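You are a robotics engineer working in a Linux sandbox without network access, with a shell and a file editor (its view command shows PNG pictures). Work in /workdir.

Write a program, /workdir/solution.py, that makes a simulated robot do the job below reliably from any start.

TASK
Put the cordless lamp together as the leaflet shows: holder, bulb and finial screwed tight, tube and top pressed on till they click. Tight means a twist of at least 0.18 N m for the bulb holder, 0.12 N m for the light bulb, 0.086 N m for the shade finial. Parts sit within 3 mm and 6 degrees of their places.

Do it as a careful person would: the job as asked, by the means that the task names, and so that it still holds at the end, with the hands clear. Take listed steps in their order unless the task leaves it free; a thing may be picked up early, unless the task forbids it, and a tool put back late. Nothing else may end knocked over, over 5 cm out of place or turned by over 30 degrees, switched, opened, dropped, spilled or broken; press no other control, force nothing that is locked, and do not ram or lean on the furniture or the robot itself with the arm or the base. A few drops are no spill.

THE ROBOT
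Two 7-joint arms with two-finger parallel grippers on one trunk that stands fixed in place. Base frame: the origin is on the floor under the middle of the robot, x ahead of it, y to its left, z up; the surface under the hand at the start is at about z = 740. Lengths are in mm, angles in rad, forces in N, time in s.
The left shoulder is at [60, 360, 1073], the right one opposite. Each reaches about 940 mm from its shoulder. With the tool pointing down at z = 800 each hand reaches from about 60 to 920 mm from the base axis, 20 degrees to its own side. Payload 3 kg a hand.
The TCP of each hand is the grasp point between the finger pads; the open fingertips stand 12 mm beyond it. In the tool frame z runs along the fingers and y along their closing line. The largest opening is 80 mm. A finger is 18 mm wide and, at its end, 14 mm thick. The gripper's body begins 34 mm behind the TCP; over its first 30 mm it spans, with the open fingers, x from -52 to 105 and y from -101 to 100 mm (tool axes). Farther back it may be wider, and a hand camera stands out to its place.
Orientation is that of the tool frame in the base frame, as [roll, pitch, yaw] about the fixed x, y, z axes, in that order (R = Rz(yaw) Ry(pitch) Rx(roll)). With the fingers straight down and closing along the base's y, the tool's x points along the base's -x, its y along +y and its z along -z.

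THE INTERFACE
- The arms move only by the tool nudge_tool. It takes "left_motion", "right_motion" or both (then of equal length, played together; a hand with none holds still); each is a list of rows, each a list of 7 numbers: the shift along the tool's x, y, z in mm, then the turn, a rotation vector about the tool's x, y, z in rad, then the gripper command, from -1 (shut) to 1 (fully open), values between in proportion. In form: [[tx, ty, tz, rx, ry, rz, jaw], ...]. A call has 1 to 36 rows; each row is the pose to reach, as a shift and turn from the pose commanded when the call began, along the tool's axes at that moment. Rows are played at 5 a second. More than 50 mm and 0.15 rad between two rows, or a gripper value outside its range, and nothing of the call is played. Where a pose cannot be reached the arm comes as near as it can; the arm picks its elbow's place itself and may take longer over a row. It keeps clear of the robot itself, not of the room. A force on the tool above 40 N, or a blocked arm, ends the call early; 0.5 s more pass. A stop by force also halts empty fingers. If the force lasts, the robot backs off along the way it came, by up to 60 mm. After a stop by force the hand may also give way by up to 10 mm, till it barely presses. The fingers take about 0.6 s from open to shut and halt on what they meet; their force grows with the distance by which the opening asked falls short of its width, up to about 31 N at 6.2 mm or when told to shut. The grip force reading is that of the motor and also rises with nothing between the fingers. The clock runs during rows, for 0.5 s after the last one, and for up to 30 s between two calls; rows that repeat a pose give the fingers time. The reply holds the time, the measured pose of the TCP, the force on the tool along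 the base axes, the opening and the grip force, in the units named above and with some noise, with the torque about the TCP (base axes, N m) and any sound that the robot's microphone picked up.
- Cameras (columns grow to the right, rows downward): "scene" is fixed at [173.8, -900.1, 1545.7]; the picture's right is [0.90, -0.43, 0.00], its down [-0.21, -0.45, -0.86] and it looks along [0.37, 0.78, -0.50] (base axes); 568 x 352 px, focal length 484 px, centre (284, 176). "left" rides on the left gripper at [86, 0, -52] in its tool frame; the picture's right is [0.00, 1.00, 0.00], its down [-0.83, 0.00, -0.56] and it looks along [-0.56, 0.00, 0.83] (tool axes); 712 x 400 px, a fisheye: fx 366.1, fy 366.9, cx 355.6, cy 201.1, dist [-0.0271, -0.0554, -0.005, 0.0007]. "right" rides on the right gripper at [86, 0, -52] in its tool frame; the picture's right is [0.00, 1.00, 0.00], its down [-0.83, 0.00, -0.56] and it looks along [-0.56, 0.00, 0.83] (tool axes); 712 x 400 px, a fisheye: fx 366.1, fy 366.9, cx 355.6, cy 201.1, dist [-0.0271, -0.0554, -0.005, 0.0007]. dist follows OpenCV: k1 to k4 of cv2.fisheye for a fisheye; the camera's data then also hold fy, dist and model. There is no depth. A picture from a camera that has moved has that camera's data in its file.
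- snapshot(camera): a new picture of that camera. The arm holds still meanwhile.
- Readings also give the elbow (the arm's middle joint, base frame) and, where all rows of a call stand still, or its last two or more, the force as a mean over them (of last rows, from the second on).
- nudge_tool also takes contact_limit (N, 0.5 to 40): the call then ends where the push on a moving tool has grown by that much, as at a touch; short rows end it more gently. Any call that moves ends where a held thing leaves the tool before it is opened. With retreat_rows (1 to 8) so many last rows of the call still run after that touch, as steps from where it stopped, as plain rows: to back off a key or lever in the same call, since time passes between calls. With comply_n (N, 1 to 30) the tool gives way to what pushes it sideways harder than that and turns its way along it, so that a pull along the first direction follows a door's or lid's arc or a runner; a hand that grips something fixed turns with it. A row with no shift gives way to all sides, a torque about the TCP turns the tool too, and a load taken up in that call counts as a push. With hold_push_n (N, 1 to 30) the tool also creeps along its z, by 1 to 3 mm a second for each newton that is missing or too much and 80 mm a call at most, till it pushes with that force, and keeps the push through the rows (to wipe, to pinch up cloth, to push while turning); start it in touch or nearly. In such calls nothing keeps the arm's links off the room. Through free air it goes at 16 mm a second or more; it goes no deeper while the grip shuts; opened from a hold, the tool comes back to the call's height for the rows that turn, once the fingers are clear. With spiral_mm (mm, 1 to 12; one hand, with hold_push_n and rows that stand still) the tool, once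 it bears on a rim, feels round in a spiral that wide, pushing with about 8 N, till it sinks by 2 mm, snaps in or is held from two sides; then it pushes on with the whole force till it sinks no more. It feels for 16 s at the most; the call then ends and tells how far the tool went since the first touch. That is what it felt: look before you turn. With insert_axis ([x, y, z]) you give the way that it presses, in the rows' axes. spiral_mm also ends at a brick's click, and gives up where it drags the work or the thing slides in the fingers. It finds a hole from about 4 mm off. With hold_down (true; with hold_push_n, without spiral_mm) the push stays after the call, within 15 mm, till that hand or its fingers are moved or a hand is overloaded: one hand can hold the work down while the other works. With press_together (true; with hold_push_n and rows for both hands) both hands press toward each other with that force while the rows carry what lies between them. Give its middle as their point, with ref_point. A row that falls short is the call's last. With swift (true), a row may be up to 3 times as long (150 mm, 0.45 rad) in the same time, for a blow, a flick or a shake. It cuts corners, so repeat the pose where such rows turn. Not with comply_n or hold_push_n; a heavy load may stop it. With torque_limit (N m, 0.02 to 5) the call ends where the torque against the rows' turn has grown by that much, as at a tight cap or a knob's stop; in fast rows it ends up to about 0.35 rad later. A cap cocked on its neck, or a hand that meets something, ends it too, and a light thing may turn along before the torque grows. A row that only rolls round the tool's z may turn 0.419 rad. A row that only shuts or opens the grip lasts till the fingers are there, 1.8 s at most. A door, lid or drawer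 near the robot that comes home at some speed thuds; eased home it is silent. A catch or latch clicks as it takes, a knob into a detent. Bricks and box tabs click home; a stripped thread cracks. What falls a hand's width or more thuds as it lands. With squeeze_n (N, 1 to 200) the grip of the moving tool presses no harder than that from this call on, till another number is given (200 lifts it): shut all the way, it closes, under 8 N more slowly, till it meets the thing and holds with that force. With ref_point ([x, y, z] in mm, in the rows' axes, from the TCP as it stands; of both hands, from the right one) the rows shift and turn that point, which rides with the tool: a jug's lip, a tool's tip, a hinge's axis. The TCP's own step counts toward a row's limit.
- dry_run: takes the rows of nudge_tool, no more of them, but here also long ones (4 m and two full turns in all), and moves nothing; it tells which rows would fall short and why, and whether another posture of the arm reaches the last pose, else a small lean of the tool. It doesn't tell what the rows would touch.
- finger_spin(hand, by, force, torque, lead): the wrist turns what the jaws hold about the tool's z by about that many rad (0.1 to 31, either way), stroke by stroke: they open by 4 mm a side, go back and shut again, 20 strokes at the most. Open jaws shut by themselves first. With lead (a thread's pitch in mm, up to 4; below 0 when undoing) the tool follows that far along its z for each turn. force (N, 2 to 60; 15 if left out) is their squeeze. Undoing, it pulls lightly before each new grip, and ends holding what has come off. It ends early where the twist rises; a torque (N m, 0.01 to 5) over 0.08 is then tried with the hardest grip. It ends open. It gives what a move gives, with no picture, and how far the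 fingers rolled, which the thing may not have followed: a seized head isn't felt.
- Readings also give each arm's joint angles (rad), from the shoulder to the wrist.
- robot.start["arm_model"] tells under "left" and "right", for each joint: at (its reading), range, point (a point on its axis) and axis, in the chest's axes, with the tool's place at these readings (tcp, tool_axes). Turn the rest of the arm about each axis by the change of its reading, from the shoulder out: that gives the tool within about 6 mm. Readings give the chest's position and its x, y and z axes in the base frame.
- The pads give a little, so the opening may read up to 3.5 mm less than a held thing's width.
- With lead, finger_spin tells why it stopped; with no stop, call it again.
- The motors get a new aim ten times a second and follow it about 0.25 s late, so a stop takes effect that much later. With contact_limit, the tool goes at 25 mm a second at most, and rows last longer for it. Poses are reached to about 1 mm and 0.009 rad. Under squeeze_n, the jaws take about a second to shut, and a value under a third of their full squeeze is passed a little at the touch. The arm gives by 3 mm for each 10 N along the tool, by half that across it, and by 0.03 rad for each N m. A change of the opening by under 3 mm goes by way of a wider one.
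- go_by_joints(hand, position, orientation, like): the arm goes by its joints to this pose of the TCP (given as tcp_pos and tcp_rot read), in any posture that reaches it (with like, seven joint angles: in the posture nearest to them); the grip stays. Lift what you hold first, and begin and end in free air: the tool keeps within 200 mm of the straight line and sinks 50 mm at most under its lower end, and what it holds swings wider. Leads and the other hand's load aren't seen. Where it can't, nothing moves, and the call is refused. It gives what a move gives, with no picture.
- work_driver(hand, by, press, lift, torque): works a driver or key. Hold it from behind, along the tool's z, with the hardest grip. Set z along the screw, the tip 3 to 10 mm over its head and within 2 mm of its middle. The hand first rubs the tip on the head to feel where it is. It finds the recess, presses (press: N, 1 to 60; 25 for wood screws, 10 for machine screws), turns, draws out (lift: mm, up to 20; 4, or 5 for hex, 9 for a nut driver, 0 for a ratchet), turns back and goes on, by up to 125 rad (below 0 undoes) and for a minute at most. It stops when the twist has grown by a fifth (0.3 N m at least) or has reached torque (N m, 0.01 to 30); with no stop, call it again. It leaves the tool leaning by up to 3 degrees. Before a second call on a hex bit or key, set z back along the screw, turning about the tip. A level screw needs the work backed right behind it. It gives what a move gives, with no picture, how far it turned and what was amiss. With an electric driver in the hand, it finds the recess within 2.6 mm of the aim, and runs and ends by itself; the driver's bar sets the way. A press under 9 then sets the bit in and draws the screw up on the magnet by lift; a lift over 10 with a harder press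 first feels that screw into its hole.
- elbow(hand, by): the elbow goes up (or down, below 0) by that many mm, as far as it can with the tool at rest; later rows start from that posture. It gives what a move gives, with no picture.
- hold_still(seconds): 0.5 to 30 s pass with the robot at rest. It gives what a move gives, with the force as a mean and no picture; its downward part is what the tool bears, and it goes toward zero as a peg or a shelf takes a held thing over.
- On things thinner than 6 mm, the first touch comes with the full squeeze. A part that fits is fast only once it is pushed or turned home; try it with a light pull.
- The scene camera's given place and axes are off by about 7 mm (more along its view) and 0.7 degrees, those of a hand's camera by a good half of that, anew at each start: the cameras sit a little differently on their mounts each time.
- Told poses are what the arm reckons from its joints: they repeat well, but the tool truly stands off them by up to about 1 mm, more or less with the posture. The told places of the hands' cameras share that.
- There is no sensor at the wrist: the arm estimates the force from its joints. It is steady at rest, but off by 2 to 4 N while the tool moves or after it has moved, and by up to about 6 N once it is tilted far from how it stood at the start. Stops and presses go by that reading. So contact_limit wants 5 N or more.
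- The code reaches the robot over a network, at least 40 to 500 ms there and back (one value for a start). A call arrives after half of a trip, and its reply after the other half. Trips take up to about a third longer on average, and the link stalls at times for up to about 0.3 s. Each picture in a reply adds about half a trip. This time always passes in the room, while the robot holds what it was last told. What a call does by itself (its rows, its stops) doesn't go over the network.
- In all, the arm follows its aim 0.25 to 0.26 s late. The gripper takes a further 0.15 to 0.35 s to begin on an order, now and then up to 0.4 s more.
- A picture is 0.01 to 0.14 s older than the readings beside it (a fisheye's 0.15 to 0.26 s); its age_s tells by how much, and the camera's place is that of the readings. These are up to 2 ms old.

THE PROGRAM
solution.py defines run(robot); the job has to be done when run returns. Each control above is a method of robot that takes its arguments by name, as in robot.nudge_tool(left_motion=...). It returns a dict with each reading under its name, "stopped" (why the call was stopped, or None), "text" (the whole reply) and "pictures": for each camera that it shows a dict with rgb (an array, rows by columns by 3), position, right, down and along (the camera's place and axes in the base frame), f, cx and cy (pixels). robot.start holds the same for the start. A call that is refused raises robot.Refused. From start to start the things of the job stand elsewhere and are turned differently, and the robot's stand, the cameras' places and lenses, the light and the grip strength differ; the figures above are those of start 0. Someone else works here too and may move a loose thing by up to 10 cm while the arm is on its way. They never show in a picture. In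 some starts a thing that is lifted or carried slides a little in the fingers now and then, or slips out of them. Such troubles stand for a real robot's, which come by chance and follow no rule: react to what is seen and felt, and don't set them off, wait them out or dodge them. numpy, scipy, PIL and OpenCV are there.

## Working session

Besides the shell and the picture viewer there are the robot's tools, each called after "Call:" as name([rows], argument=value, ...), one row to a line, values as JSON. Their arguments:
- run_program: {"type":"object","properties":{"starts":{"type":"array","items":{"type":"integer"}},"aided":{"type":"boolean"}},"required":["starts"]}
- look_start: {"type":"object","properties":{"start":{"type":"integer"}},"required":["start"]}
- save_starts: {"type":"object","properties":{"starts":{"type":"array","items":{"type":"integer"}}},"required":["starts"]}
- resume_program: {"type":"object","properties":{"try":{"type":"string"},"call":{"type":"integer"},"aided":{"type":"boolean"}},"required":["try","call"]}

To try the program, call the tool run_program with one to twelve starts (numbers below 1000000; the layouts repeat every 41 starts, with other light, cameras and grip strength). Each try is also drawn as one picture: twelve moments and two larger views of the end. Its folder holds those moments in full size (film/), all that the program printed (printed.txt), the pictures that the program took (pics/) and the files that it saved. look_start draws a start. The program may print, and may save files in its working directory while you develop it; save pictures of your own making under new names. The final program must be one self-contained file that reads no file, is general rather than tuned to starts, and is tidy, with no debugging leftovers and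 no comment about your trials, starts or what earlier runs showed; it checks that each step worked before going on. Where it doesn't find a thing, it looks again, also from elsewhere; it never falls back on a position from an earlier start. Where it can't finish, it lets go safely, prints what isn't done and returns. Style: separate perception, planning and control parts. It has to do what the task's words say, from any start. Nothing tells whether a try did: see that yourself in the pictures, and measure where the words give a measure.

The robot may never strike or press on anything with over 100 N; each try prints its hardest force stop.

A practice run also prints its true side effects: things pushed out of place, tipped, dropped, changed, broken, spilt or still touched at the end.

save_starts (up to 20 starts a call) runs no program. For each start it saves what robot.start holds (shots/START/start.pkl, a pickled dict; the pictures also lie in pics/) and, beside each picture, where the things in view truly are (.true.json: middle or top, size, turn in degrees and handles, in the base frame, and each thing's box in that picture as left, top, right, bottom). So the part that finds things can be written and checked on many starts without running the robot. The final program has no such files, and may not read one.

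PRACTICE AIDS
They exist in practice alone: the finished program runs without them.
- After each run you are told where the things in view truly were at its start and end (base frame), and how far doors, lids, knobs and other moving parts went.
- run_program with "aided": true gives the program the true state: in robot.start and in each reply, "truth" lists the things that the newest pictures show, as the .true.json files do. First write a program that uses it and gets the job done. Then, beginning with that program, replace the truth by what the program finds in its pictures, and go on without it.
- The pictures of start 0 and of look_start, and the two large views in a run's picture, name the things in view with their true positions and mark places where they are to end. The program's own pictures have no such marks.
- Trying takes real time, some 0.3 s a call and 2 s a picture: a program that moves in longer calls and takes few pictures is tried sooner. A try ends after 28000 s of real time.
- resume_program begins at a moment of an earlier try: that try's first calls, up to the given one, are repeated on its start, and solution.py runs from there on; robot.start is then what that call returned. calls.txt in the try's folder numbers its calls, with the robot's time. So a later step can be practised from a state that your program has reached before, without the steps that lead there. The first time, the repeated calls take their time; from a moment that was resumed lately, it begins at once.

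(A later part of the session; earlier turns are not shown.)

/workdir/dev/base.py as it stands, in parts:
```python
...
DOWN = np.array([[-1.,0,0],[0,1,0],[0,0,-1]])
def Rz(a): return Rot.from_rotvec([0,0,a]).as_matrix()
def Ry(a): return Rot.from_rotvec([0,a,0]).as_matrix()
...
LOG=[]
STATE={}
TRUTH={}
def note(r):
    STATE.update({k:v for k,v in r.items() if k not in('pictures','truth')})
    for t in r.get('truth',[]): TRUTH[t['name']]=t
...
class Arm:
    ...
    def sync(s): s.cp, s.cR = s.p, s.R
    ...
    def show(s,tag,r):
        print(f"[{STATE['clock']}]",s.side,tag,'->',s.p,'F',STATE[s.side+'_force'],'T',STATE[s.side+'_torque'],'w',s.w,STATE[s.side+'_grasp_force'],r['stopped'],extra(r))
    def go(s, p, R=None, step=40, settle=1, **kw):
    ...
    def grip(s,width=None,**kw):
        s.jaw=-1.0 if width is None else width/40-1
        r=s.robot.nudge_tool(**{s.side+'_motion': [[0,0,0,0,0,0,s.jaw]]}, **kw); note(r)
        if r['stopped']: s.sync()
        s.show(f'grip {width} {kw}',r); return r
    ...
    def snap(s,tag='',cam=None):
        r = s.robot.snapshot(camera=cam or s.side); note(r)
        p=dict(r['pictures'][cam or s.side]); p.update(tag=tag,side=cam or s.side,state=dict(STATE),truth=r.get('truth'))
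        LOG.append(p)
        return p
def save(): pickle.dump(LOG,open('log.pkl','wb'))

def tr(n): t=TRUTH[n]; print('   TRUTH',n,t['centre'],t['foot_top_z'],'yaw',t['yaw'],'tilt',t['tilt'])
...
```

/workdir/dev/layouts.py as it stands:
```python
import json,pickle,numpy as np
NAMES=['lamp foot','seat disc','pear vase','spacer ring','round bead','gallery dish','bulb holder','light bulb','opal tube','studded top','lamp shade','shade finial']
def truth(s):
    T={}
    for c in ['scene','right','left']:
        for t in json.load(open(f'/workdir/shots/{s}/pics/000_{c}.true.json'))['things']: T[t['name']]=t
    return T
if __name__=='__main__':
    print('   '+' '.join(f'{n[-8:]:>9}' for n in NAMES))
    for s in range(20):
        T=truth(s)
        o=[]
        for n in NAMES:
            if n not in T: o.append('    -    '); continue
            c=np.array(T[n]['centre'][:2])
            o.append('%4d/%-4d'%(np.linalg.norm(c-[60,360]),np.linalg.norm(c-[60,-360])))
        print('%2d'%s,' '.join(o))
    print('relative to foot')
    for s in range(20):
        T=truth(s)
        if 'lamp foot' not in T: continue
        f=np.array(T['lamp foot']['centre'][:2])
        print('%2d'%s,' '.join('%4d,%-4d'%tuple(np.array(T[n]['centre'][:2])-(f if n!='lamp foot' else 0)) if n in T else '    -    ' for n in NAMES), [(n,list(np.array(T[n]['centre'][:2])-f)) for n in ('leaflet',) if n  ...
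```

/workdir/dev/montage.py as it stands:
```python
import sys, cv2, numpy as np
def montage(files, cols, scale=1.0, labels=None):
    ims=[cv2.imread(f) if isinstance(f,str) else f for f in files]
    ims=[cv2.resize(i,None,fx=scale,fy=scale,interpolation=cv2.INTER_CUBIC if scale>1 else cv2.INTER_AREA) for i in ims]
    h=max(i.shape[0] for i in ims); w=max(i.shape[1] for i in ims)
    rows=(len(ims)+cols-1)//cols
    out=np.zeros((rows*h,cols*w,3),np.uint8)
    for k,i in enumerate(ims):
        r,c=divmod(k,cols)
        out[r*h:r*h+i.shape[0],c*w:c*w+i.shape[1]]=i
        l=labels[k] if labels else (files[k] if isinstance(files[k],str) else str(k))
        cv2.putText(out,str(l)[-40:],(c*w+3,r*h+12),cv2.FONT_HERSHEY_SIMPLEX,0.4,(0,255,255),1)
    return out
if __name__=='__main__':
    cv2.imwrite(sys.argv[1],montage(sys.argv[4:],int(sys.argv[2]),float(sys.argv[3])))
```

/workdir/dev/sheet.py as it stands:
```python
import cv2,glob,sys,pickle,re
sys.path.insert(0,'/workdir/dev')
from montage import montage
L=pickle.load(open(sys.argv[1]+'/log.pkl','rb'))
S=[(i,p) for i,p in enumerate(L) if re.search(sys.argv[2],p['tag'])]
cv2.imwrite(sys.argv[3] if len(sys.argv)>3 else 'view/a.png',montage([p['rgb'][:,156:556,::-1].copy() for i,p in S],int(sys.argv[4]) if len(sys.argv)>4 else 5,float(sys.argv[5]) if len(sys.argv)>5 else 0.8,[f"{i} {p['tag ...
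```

View /workdir/start0/pics/000_right.png

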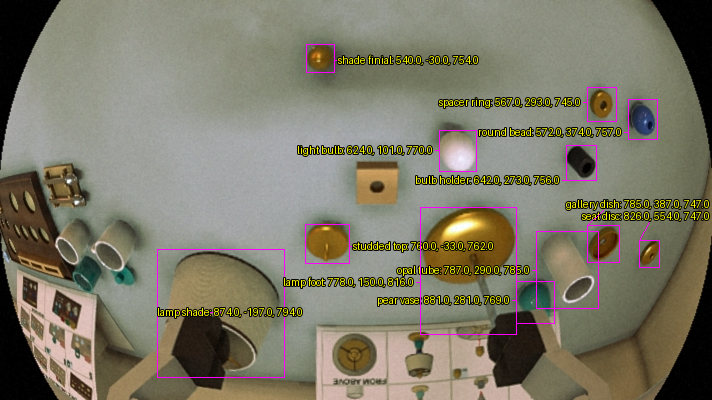

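```bash
cd /workdir; python3 - <<'E'
import sys,cv2,pickle
sys.path.insert(0,'dev')
from montage import montage
ims=[];lab=[]
for s in range(12):
    d=pickle.load(open(f'shots/{s}/start.pkl','rb'))
    ims.append(d['pictures']['right']['rgb'][...,::-1].copy()); lab.append(f"{s} {d['right_tcp_pos']}")
cv2.imwrite('view/a.png',montage(ims,3,0.9,lab))
d=pickle.load(open(f'shots/0/start.pkl','rb'))
print(d.keys()); print({k:v for k,v in d['pictures']['right'].items() if k!='rgb'}); print(d['arm_model']); print(d['text'])
E
python3 dev/layouts.py; cat shots/0/pics/000_right.true.json | head -60
```

```text
dict_keys(['stopped', 'text', 'clock', 'left_tcp_pos', 'left_tcp_rot', 'left_force', 'left_torque', 'left_gripper_width', 'left_grasp_force', 'left_joint angles', 'left_elbow', 'right_tcp_pos', 'right_tcp_rot', 'right_force', 'right_torque', 'right_gripper_width', 'right_grasp_force', 'right_joint angles', 'right_elbow', 'chest position', 'chest axes', 'pictures', 'arm_model'])
{'position': array([ 472.7,    1.2, 1092.3]), 'right': array([ 2.6e-03,  1.0e+00, -2.0e-04]), 'down': array([ 0.8281, -0.002 ,  0.5606]), 'along': array([ 0.5606, -0.0016, -0.8281]), 'f': 366.1, 'cx': 355.6, 'cy': 201.1, 'fy': 366.9, 'dist': array([-0.0271, -0.0554, -0.005 ,  0.0007]), 'model': 'fisheye', 'age_s': 0.211}
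{'left': {'at': [0.06126, -0.63268, 0.03386, 2.67507, 0.02269, 1.09868, 0.07854], 'range': [[-2.86234, 2.86234], [-1.72788, 1.72788], [-2.86234, 2.86234], [0.10472, 3.03687], [-2.86234, 2.86234], [-0.57596, 3.12414], [-3.64774, 2.07694]], 'point': [[60.0, 360.0, 0.0], [60.0, 360.0, 0.0], [-126.5, 371.4, 254.8], [-60.3, 364.6, 303.6], [317.9, 333.0, 202.6], [317.9, 333.0, 202.6], [405.7, 326.1, 95.6]], 'axis': [[0.0, 0.0, -1.0], [0.0612, 0.9981, 0.0], [0.5902, -0.0362, -0.8065], [0.0885, 0.9959, 0.02], [-0.888, 0.0697, 0.4545], [0.0782, 0.9969, -0.0002], [-0.0004, 0.0002, 1.0]], 'slides': [False, False, False, False, False, False, False], 'tcp': [405.7, 326.1, -4.4], 'tool_axes': [[-1.0, -0.0003, -0.0004], [-0.0003, 1.0, -0.0002], [0.0004, -0.0002, -1.0]]}, 'right': {'at': [0.54419, 0.23195, 0.09041, 1.84673, -0.02339, 1.06483, 0.6456], 'range': [[-2.86234, 2.86234], [-1.72788, 1.72788], [-2.86234, 2.86234], [0.10472, 3.03687], [-2.86234, 2.86234], [-0.57596, 3.12414], [-3.64774, 2.07694]], 'point': [[60.0, -360.0, 0.0], [60.0, -360.0, 0.0], [122.2, -322.4, 307.5], [186.7, -274.6, 288.6], [488.4, -50.6, 174.3], [488.4, -50.6, 174.3], [558.7, 2.2, 67.2]], 'axis': [[0.0, 0.0, 1.0], [-0.5178, 0.8555, 0.0], [0.1967, 0.1191, 0.9732], [-0.5909, 0.8065, 0.0208], [0.6992, 0.5248, -0.4855], [-0.6001, 0.7999, 0.0004], [-0.001, -0.0003, -1.0]], 'slides': [False, False, False, False, False, False, False], 'tcp': [558.6, 2.2, -32.8], 'tool_axes': [[-1.0, 0.0019, 0.001], [0.0019, 1.0, -0.0003], [-0.001, -0.0003, -1.0]]}}
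clock: 0.0
left_tcp_pos: [405.6, 325.9, 1068.7]
left_tcp_rot: [3.142, 0.0, -3.141]
left_force: [0.0, 0.0, 0.0]
left_torque: [0.0, 0.0, 0.0]
left_gripper_width: 79.9
left_grasp_force: 0.0
left_joint angles: [0.061, -0.632, 0.033, 2.676, 0.023, 1.098, 0.079]
left_elbow: [-60.2, 365.0, 1377.1]
right_tcp_pos: [558.5, 2.2, 1040.2]
right_tcp_rot: [3.141, -0.002, 3.14]
right_force: [0.0, 0.0, 0.0]
right_torque: [0.0, 0.0, 0.0]
right_gripper_width: 79.9
right_grasp_force: 0.1
right_joint angles: [0.545, 0.232, 0.091, 1.847, -0.023, 1.065, 0.646]
right_elbow: [187.0, -274.9, 1362.0]
chest position: [0.0, 0.2, 1073.2]
chest axes: [[1.0, 0.0, 0.0], [0.0, 1.0, 0.0], [0.0, 0.0, 1.0]]
    amp foot  eat disc  ear vase  cer ring  und bead  ery dish  b holder  ght bulb  pal tube  dded top  mp shade  e finial
 0  748/880   790/1192  824/1041  511/826   512/894   725/1040  588/859   620/728   730/975   802/772   986/830   618/582 
 1  826/782   798/873   679/822   809/1027  725/660   646/590   631/881   747/541   945/799   931/637  1080/810   944/533 
 2     -      567/910   729/1014  619/1005  680/1098  599/821   456/893   700/627   774/757   848/860   890/674   611/658 
 3  715/715   413/753   578/891   740/897   682/947   612/810   600/610   796/536   517/592   810/381   973/690   853/683 
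 4  741/691   718/878   605/705   471/656   855/701   659/912   574/777   704/795   540/529   797/619   963/678   903/556 
 5     -      586/813   568/939   628/1023  739/1002  479/961   785/1089  528/701   634/454   803/772   847/677   589/525 
 6  691/741   652/853   733/1022  462/907   665/1078  587/541   478/773   699/532   882/508   745/496   895/691   807/708 
 7  715/715   680/1016  579/720   755/885   562/811   615/533   437/827   706/403   967/615   673/478   865/626   840/741 
 8  652/801   413/653   631/1114  691/1016  679/702   557/857   541/948   697/607   543/712   564/496   950/779   509/584 
 9  783/736   638/622   626/896   633/769   723/608   760/857   701/1017  689/501   864/854   834/564  1076/769   944/629 
10  691/741   733/1086  615/941   659/876   592/646   491/771   676/823   765/653   440/629   875/480   901/663   846/760 
11  700/840   673/599   788/1130  549/751   479/884   615/1073  557/928   675/955   642/488   594/695   853/724   846/894 
12  716/811   597/693   657/877   528/971   853/816   546/841   565/915   798/958   766/987   550/536  1055/874   768/723 
13  741/691   643/481   511/766   784/1011  599/717   590/926   602/814   715/460   795/618   822/367   959/649   654/363 
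14  652/801   633/916   599/1094  536/959   608/983   436/852   559/874   694/708   437/766   544/500   829/684   675/466 
15  691/741   511/584   591/826   495/830   633/1007  771/1036  576/912   602/577   784/708   756/501   894/654   683/506 
16  715/715   576/571   694/850   615/859   556/686   683/1012  780/1028  616/466   889/583   935/534   990/749   807/660 
17  716/811   490/902   750/1023  624/850   561/875   512/726   749/1077  642/554   727/942   529/617   898/708   615/454 
18  691/741   638/893   702/1020  471/838   815/722   676/853   522/713   525/612   581/750   846/465   937/674   677/500 
19  783/736   577/658   650/836   652/724   749/973   490/764   542/727   824/660   683/521   770/460   970/628   851/859 
relative to foot
 0  778,150    48,404   103,131  -211,143  -206,224     7,237  -136,123  -154,-49     9,140   -18,-183   96,-347 -238,-180 []
 1  778,-50    32,137   -72,199    87,329  -128,-12  -217,2     -94,312  -206,-135   60,-127  -82,-271   92,-305 -188,-372 []
 3  678,0    -213,275   -41,320   100,178    62,300   -28,196  -131,8     -95,-241 -198,58   -237,-355   72,-327   42,-181 []
 4  678,-50    77,227   -75,141  -198,195    56,-117   36,327   -69,241    35,145  -222,42    -27,-125   60,-275  -62,-302 []
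 6  678,50     17,160   115,303  -160,374    32,451  -184,-86  -151,207  -132,-193 -110,-412 -143,-265   60,-275   43,-154 [('leaflet', [np.float64(259.0), np.float64(0.0)])]
 7  678,0      62,396   -87,127   107,149   -69,237  -173,-65  -181,343  -235,-234   -3,-387 -185,-156   -2,-248   80,-109 [('leaflet', [np.float64(245.0), np.float64(54.0)])]
 8  678,150  -247,28    -28,435    73,236   -29,-128  -64,145   -80,271   -78,-231 -118,-3   -230,-200  146,-355 -208,-93  []
 9  728,-50  -151,36    -46,335   -77,183  -115,-57    50,158    33,428  -210,-106  112,38   -112,-212  101,-344  -39,-295 []
10  678,50    111,395    -3,303    29,182  -115,-4   -140,195    26,104   -14,-160 -236,90   -138,-422   38,-308   95,-146 [('leaflet', [np.float64(259.0), np.float64(0.0)])]
11  728,150  -146,-216  115,305  -148,32   -189,233   -79,388  -111,233     6,167  -242,-271 -138,-60    23,-291  123,-92  []
12  728,100  -137,-14   -23,135  -149,361    84,-143 -127,185  -103,260   113,95     93,169  -261,-110  199,-342  -16,-147 [('leaflet', [np.float64(259.0), np.float64(0.0)])]
13  678,-50  -197,-77  -124,276   163,332   -74,158   -28,405   -35,259  -183,-158  -28,-123 -251,-326   31,-297 -289,-156 [('leaflet', [np.float64(259.0), np.float64(0.0)])]
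14  678,150    13,154   -61,432   -87,289   -12,264  -182,222   -60,163   -16,-136 -189,125  -240,-182   34,-302 -194,-316 []
15  678,50   -207,6     -41,182  -125,258    12,376   153,282   -42,298  -151,-71    32,-129 -136,-273   29,-308 -159,-197 [('leaflet', [np.float64(259.0), np.float64(0.0)])]
16  678,0    -171,-4     49,168   -12,250  -120,112    65,388   161,312  -222,-113  -36,-313  -86,-409  128,-291    8,-150 [('leaflet', [np.float64(203.0), np.float64(54.0)])]
17  728,100  -179,299    82,237   -57,131  -108,213  -187,84     79,316  -194,-173   51,149  -225,-30    25,-312 -282,-220 []
18  678,50     14,221    84,331  -147,284    56,-149   36,138  -134,114  -181,19    -73,106  -153,-397   53,-345 -166,-195 [('leaflet', [np.float64(259.0), np.float64(0.0)])]
19  728,-50  -169,119   -40,242   -84,118    76,318  -193,289  -163,213   -36,-119 -197,-85  -217,-215  -40,-330  108,60   []
{"time_s": 0.0, "things": [{"name": "seat disc", "centre": [826.0, 554.0, 747.0], "size": [54.0, 51.0, 13.0], "yaw": 2.0, "tilt": 0, "foot_top_z": [740.0, 753.0], "box": [639, 240, 659, 267]}, {"name": "pear vase", "centre": [881.0, 281.0, 769.0], "size": [57.0, 54.0, 58.0], "yaw": -6.0, "tilt": 0, "foot_top_z": [740.0, 798.0], "box": [516, 281, 554, 323]}, {"name": "spacer ring", "centre": [567.0, 293.0, 745.0], "size": [34.0, 32.0, 11.0], "yaw": -135.0, "tilt": 0, "foot_top_z": [740.0, 751.0], "box": [587, 87, 616, 121]}, {"name": "round bead", "centre": [572.0, 374.0, 757.0], "size": [42.0, 40.0, 34.0], "yaw": -81.0, "tilt": 0, "foot_top_z": [740.0, 774.0], "box": [628, 99, 657, 139]}, {"name": "gallery dish", "centre": [785.0, 387.0, 747.0], "size": [59.0, 59.0, 14.0], "yaw": -75.0, "tilt": 0, "foot_top_z": [740.0, 754.0], "box": [587, 225, 619, 262]}, {"name": "lamp shade", "centre":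 [874.0, -197.0, 794.0], "size": [170.0, 170.0, 108.0], "yaw": 177.0, "tilt": 0, "foot_top_z": [740.0, 848.0], "box": [157, 249, 284, 377]}, {"name": "bulb holder", "centre": [642.0, 273.0, 756.0], "size": [28.0, 28.0, 32.0], "yaw": 41.0, "tilt": 0, "foot_top_z": [740.0, 772.0], "box": [566, 145, 596, 180]}, {"name": "light bulb", "centre": [624.0, 101.0, 770.0], "size": [35.0, 35.0, 61.0], "yaw": 5.0, "tilt": 0, "foot_top_z": [740.0, 801.0], "box": [439, 130, 476, 171]}, {"name": "opal tube", "centre": [787.0, 290.0, 785.0], "size": [50.0, 50.0, 90.0], "yaw": 117.0, "tilt": 0, "foot_top_z": [740.0, 830.0], "box": [536, 231, 598, 308]}, {"name": "studded top", "centre": [760.0, -33.0, 762.0], "size": [52.0, 52.0, 44.0], "yaw": 162.0, "tilt": 0, "foot_top_z": [740.0, 784.0], "box": [305, 224, 349, 263]}, {"name": "shade finial", "centre": [540.0, -30.0, 754.0], "size": [24.0, 24.0, 28.0], "yaw": -128.0, "tilt": 0, "foot_top_z": [740.0, 768.0], "box": [306, 44, 334, 72]}, {"name": "lamp foot", "centre": [778.0, 150.0, 816.0], "size": [124.0, 124.0, 153.0], "yaw": -90.0, "tilt": 0, "foot_top_z": [740.0, 892.0], "box": [420, 207, 516, 334]}]}
```

View /workdir/view/a.png

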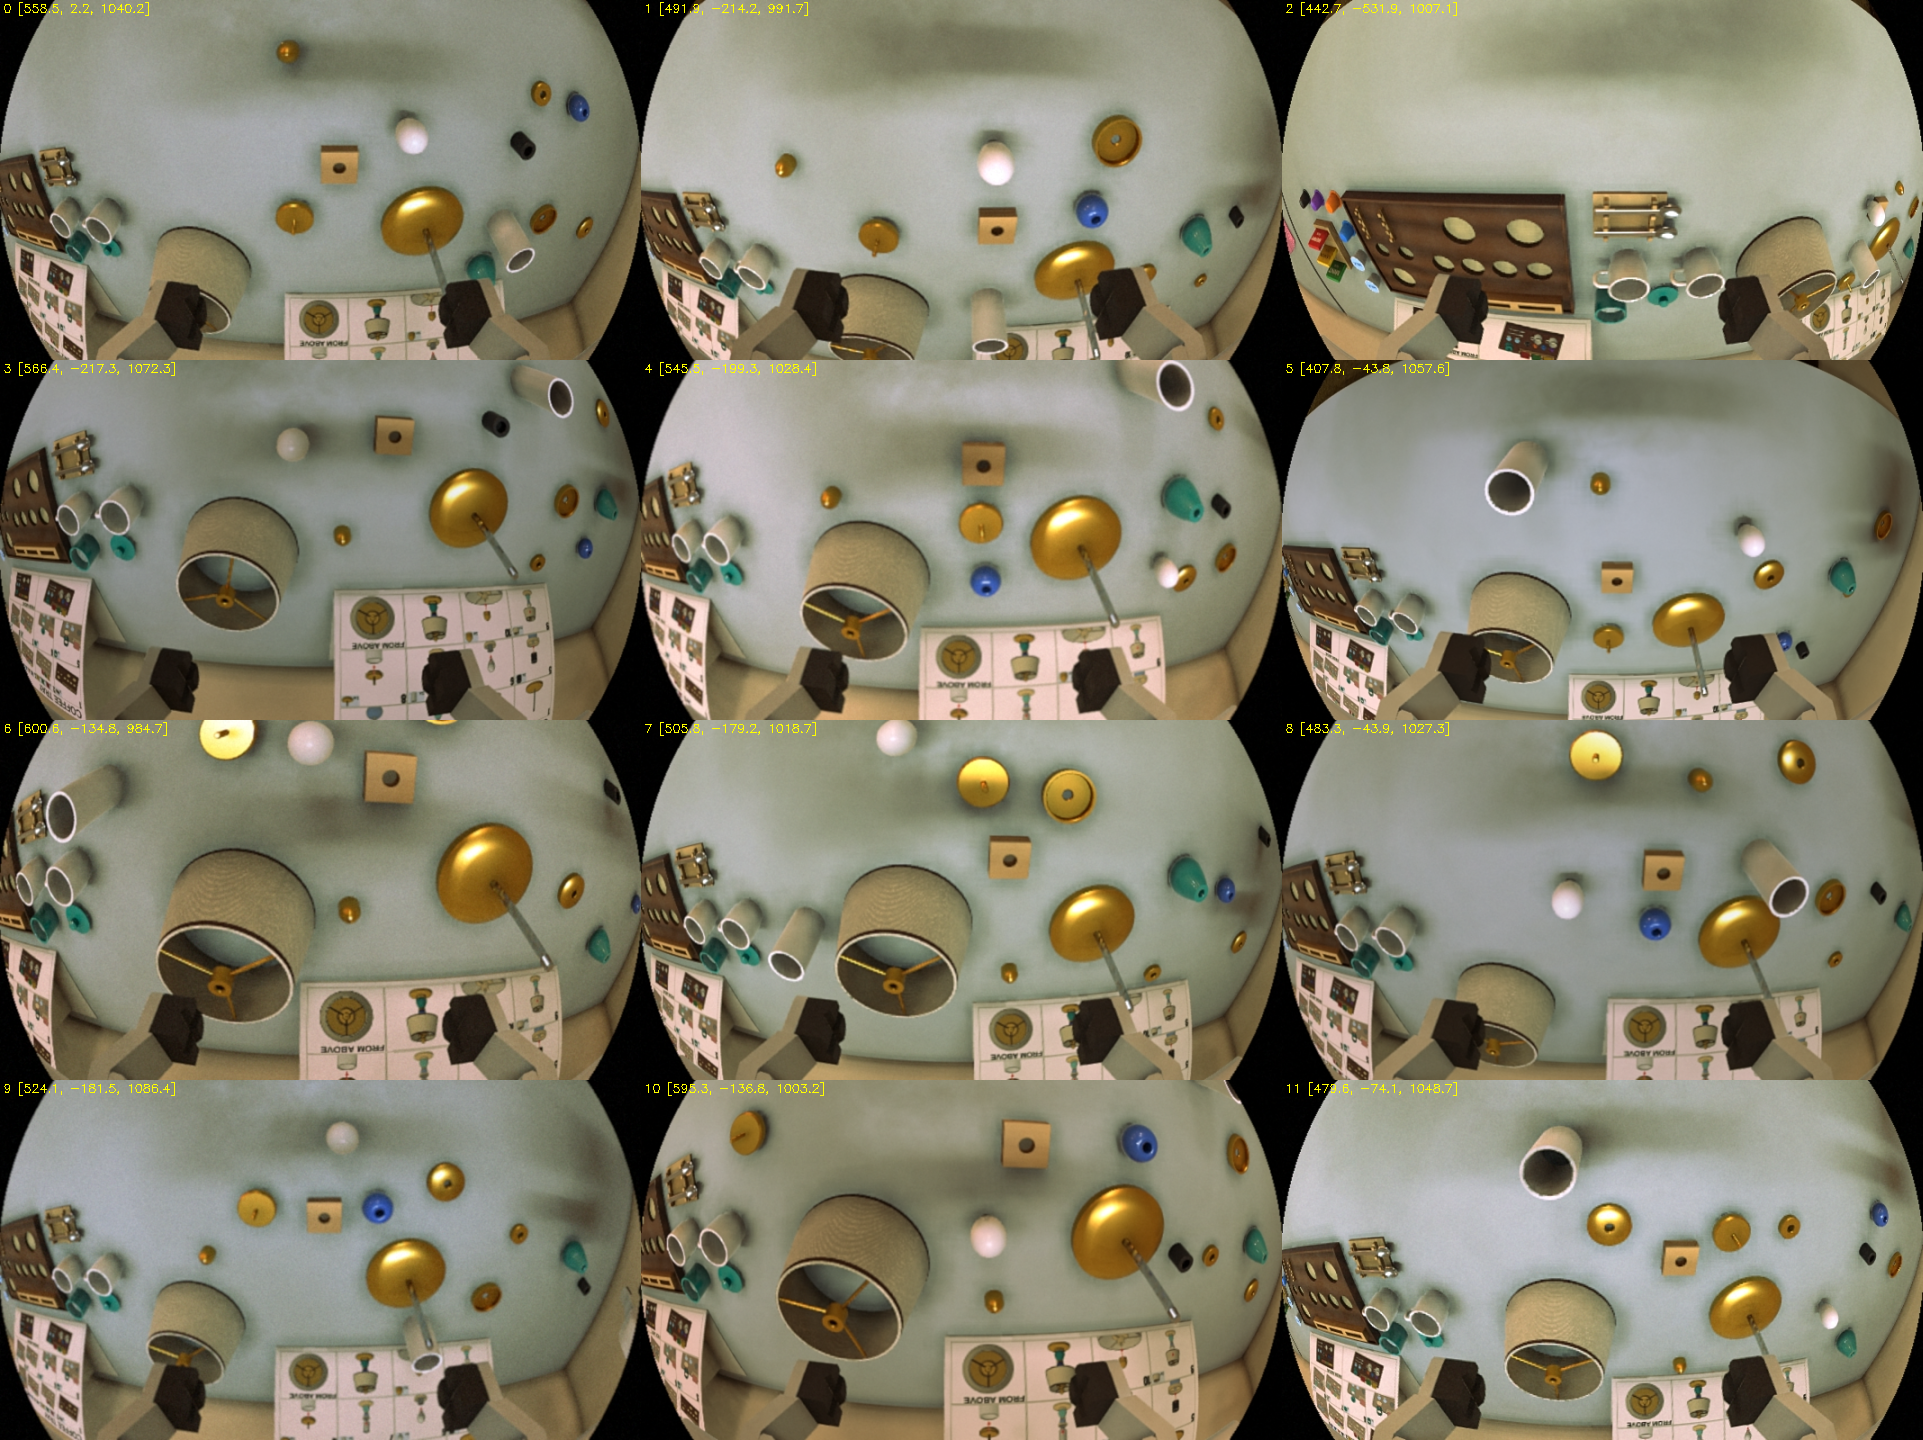

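```bash
cd /workdir; df -h . | tail -1; ls runs/010_start13 runs/010_start13/pics | head -40; cat runs/010_start13/pics/$(ls runs/010_start13/pics | grep json | head -1); echo; head -20 runs/010_start13/calls.txt; du -sh runs
```

```text
/dev/vda        252G  1.8G   80G   3% /
runs/010_start13:
calls.txt
film
film.png
log.pkl
pics
printed.txt
solution.py

runs/010_start13/pics:
255_right.json
255_right.png
261_right.json
261_right.png
263_right.json
263_right.png
265_right.json
265_right.png
267_right.json
267_right.png
269_right.json
269_right.png
271_right.json
271_right.png
273_right.json
273_right.png
275_right.json
275_right.png
277_right.json
277_right.png
280_right.json
280_right.png
285_right.json
285_right.png
287_right.json
287_right.png
289_right.json
289_right.png
293_right.json
293_right.png
{"position": [598.8, -84.9, 1077.0], "right": [-0.3927, 0.9197, 0.0016], "down": [0.7591, 0.3232, 0.565], "along": [0.5191, 0.2231, -0.825], "f": 366.1, "cx": 355.6, "cy": 201.1, "fy": 366.9, "dist": [-0.0271, -0.0554, -0.005, 0.0007], "model": "fisheye", "age_s": 0.213}
1 1.0 s nudge_tool
2 2.6 s nudge_tool
3 3.6 s nudge_tool
4 6.5 s nudge_tool
5 8.3 s nudge_tool
6 8.4 s snapshot
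7 9.7 s nudge_tool
8 9.8 s snapshot
9 11.6 s nudge_tool
10 11.7 s snapshot
11 13.8 s nudge_tool
12 17.4 s nudge_tool
13 18.4 s nudge_tool
14 18.5 s snapshot
15 19.6 s nudge_tool
16 19.7 s snapshot
17 21.8 s nudge_tool
18 24.2 s nudge_tool
19 24.3 s snapshot
20 25.6 s nudge_tool
315M	runs
```

```bash
cd /workdir; python3 dev/sheet.py runs/006_start13 'gripped|near|at$' view/a.png 5 0.9; python3 dev/sheet.py runs/009_start13 'gripped|near|held|placed' view/b.png 5 0.9;  python3 dev/sheet.py runs/010_start13 'gripped|near|held|placed|mid|over' view/c.png 5 0.9
```

```text
(no output)
```

View /workdir/view/a.png

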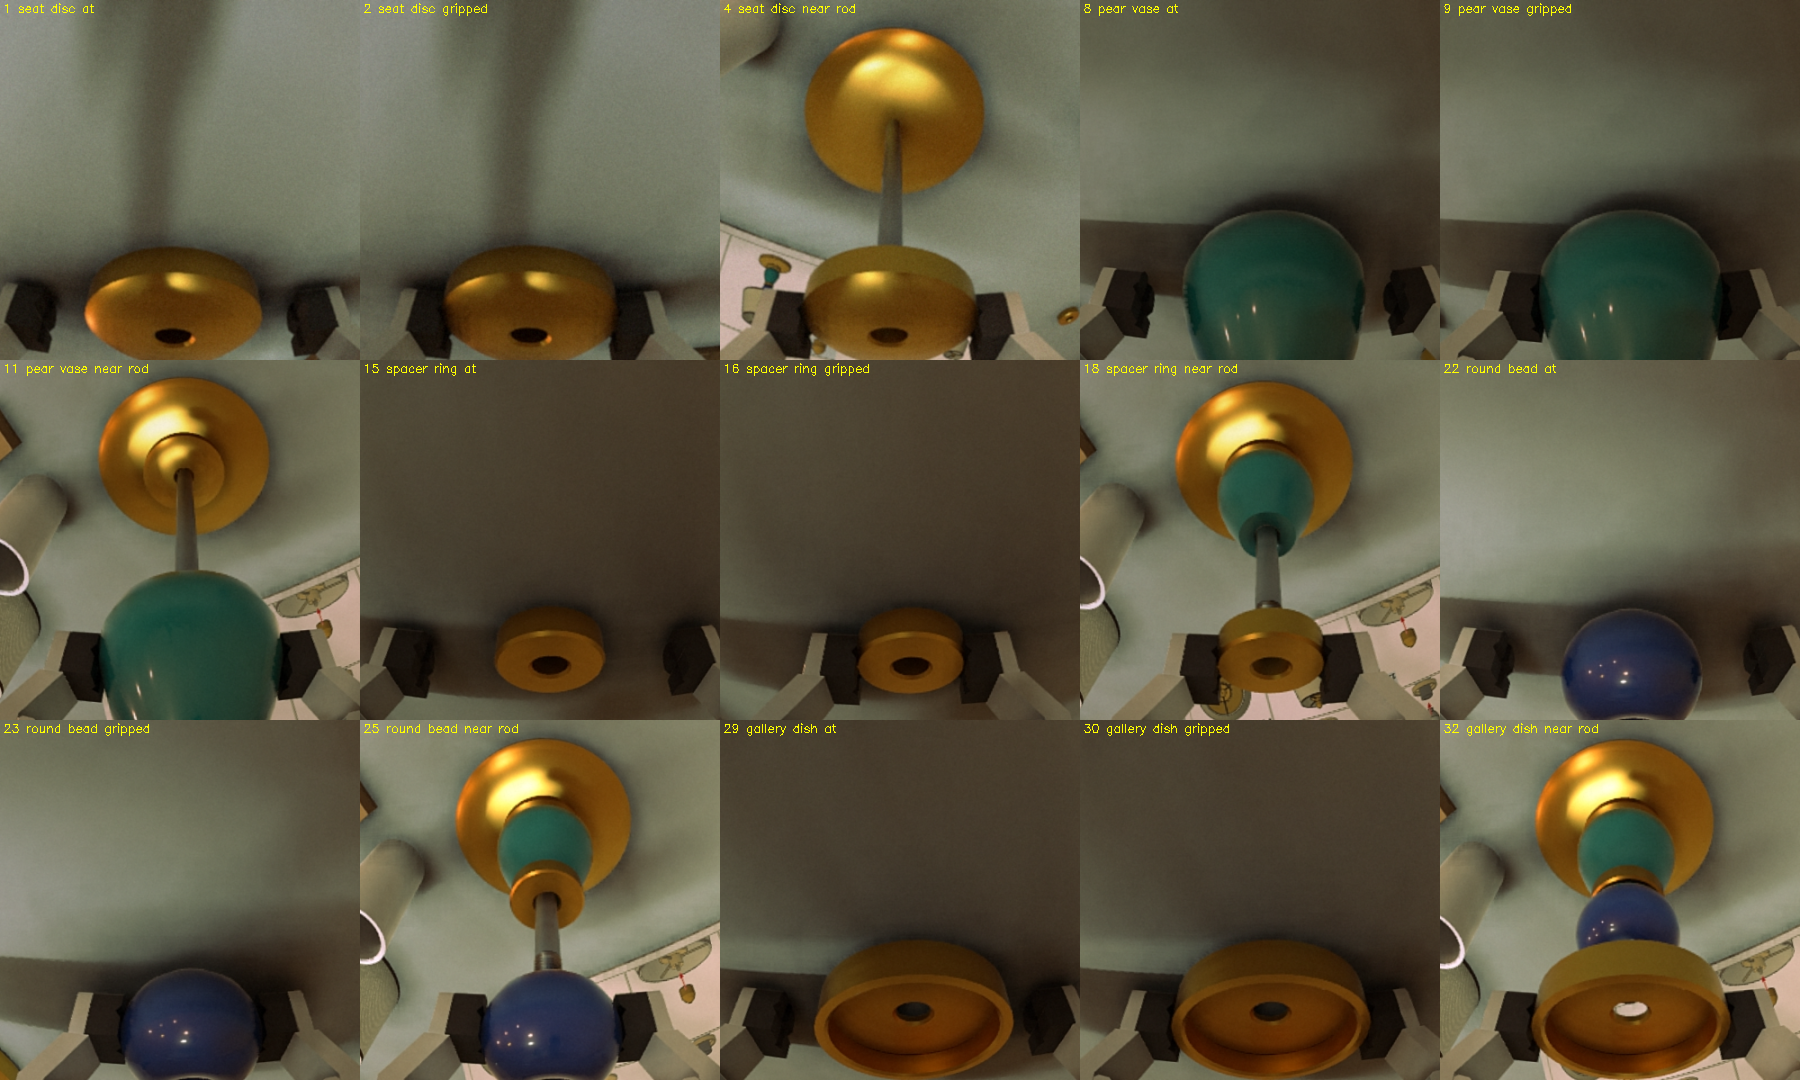

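View /workdir/view/b.png

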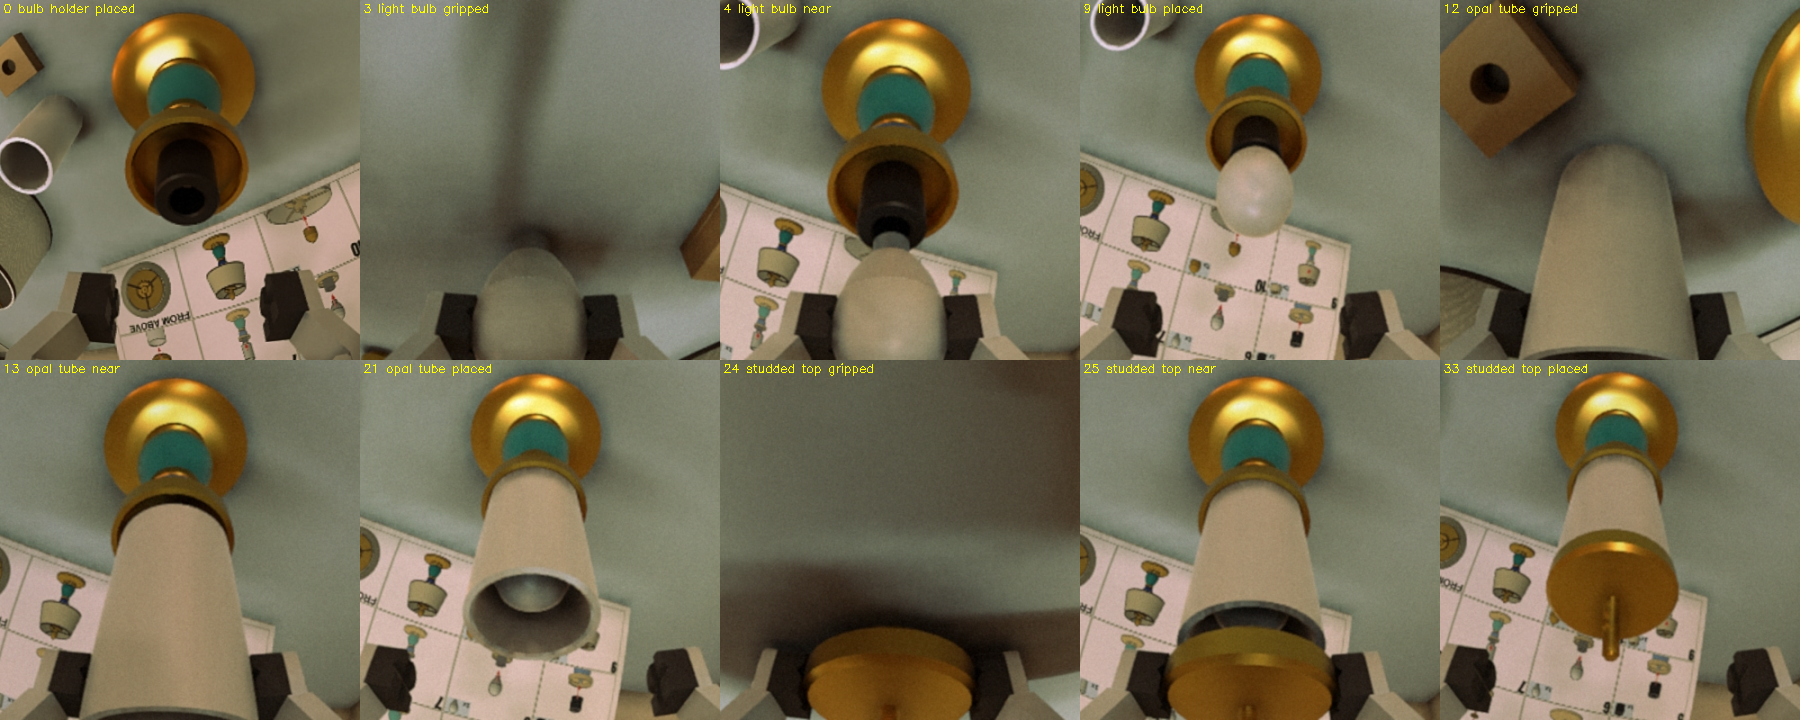

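View /workdir/view/c.png

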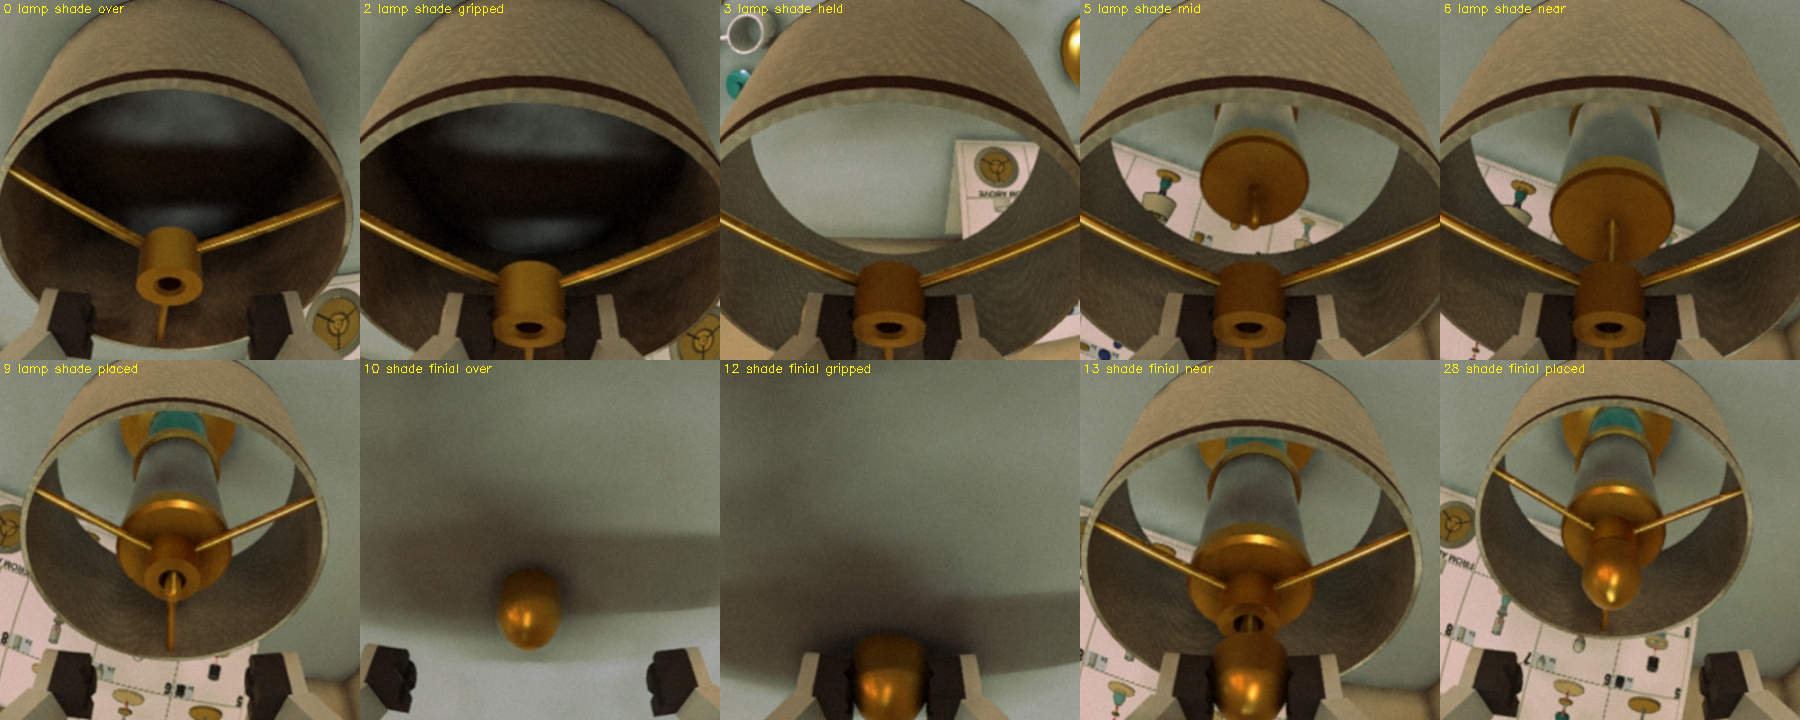

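```bash
cd /workdir; cat > dev/exp_survey.py <<'E'

SH={'left':np.array([60,360.]),'right':np.array([60,-360.])}
GZ={'seat disc':754,'pear vase':764,'spacer ring':754,'round bead':757,'gallery dish':754,'bulb holder':766,'light bulb':782,'opal tube':815,'studded top':755,'lamp shade':850,'shade finial':758}
def both(robot,arms,goals):
    n=1;ds=[]
    for a,(p,R) in zip(arms,goals):
        d=a.cR.T@(np.array(p,float)-a.cp); w=Rot.from_matrix(a.cR.T@R).as_rotvec(); ds.append((d,w))
        n=max(n,int(np.ceil(max(np.linalg.norm(d)/45,np.linalg.norm(w)/0.14))))
    m={}
    for a,(d,w) in zip(arms,ds):
        rows=[list(map(float,[*(d*k/n),*(w*k/n),a.jaw])) for k in range(1,n+1)]
        m[a.side+'_motion']=rows+[rows[-1]]
    r=robot.nudge_tool(**m); note(r)
    for a in arms: a.sync(); a.show('both',r)
def clear(n,yaw):
    c=np.array(TRUTH[n]['centre'][:2]); z=GZ[n]
    for m,t in TRUTH.items():
        if m==n: continue
        d=Rz(-yaw)[:2,:2]@(np.array(t['centre'][:2])-c); r=max(t['size'][:2])/2+8
        top=t['foot_top_z'][1]
        if m=='leaflet':
            if c[0]>t['centre'][0]-96-70 and abs(c[1]-t['centre'][1])<330: return False
            continue
        if top>z+26 and np.hypot(max(0,abs(d[1])-101),max(0,d[0]-52,-105-d[0]))<r: return False
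        if top>z-14 and np.hypot(max(0,abs(d[1])-62),max(0,abs(d[0])-12))<r: return False
        if m=='lamp foot' and d[0]<0 and np.hypot(*d)<220: return False
    return True
def run(robot):
  try:
    L,R=Arm(robot,'left'),Arm(robot,'right')
    for c,p in robot.start['pictures'].items():
        p=dict(p); p.update(tag='start',side=c,state=dict(STATE),truth=robot.start.get('truth')); LOG.append(p)
    d=np.radians
    views=[((400,-330,0,12),(400,170,0,12)),((660,-330,70,0),(660,170,70,0)),((660,-40,-70,0),(660,460,-70,0)),((400,-40,0,12),(400,460,0,12))]
    for vr,vl in views:
        both(robot,[R,L],[([x,y,1050],Rz(d(a))@Ry(d(t))@DOWN) for x,y,a,t in (vr,vl)])
        R.snap('survey'); L.snap('survey')
    both(robot,[R,L],[([400,-330,1050],DOWN),([400,400,1050],DOWN)])
    rng=np.random.default_rng(int(TRUTH['lamp foot']['centre'][0]+TRUTH['pear vase']['centre'][1]))
    done=0
    for n in rng.permutation(list(GZ)):
        n=str(n)
        if n not in TRUTH or done>=6: continue
        c=np.array(TRUTH[n]['centre'][:2])
        a=min((L,R),key=lambda a:np.linalg.norm(c-SH[a.side]))
        if np.linalg.norm(c-SH[a.side])>775: continue
        ys=[y for y in (0,0.5,-0.5,1,-1) if clear(n,y)]
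        if not ys: continue
        yaw=ys[0]; Rg=Rz(yaw)@DOWN; done+=1
        a.jaw=0.25 if n=='lamp shade' else 1
        a.go([*c,960],Rg); a.snap(n+' high'); tr(n)
        for k in range(3):
            c=np.array(TRUTH[n]['centre'][:2]); top=TRUTH[n]['foot_top_z'][1]
            a.go([*c,top+30],Rg); a.snap(n+' over'); tr(n)
            if np.linalg.norm(c-TRUTH[n]['centre'][:2])<2: break
        if not clear(n,yaw): a.go([*c,1000]); a.go([400,SH[a.side][1],1050],DOWN); continue
        r=a.go([*c,GZ[n]],Rg,step=15); a.snap(n+' at')
        a.grip(); a.snap(n+' gripped'); tr(n)
        up=1040 if n in('lamp shade','opal tube') else 990
        a.go([*c,up],Rg); a.snap(n+' lifted'); tr(n)
        if a.w>5:
            a.go([520,SH[a.side][1]*0.3,up],Rz(yaw+0.4)@DOWN); a.snap(n+' carried'); tr(n)
        if a.w>5:
            a.go([*c,up],Rg); a.go([*c,GZ[n]+20],Rg); a.snap(n+' back'); tr(n)
        if a.w>5:
            a.go([*c,GZ[n]-1],Rg,step=5,contact_limit=6)
        a.grip(50 if n=='lamp shade' else 80); a.go([*a.cp[:2],960]); a.snap(n+' left'); tr(n)
        a.go([400,SH[a.side][1],1050],DOWN)
  finally: save()
E
cat dev/base.py dev/exp_survey.py > solution.py
```

```text
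(no output)
```

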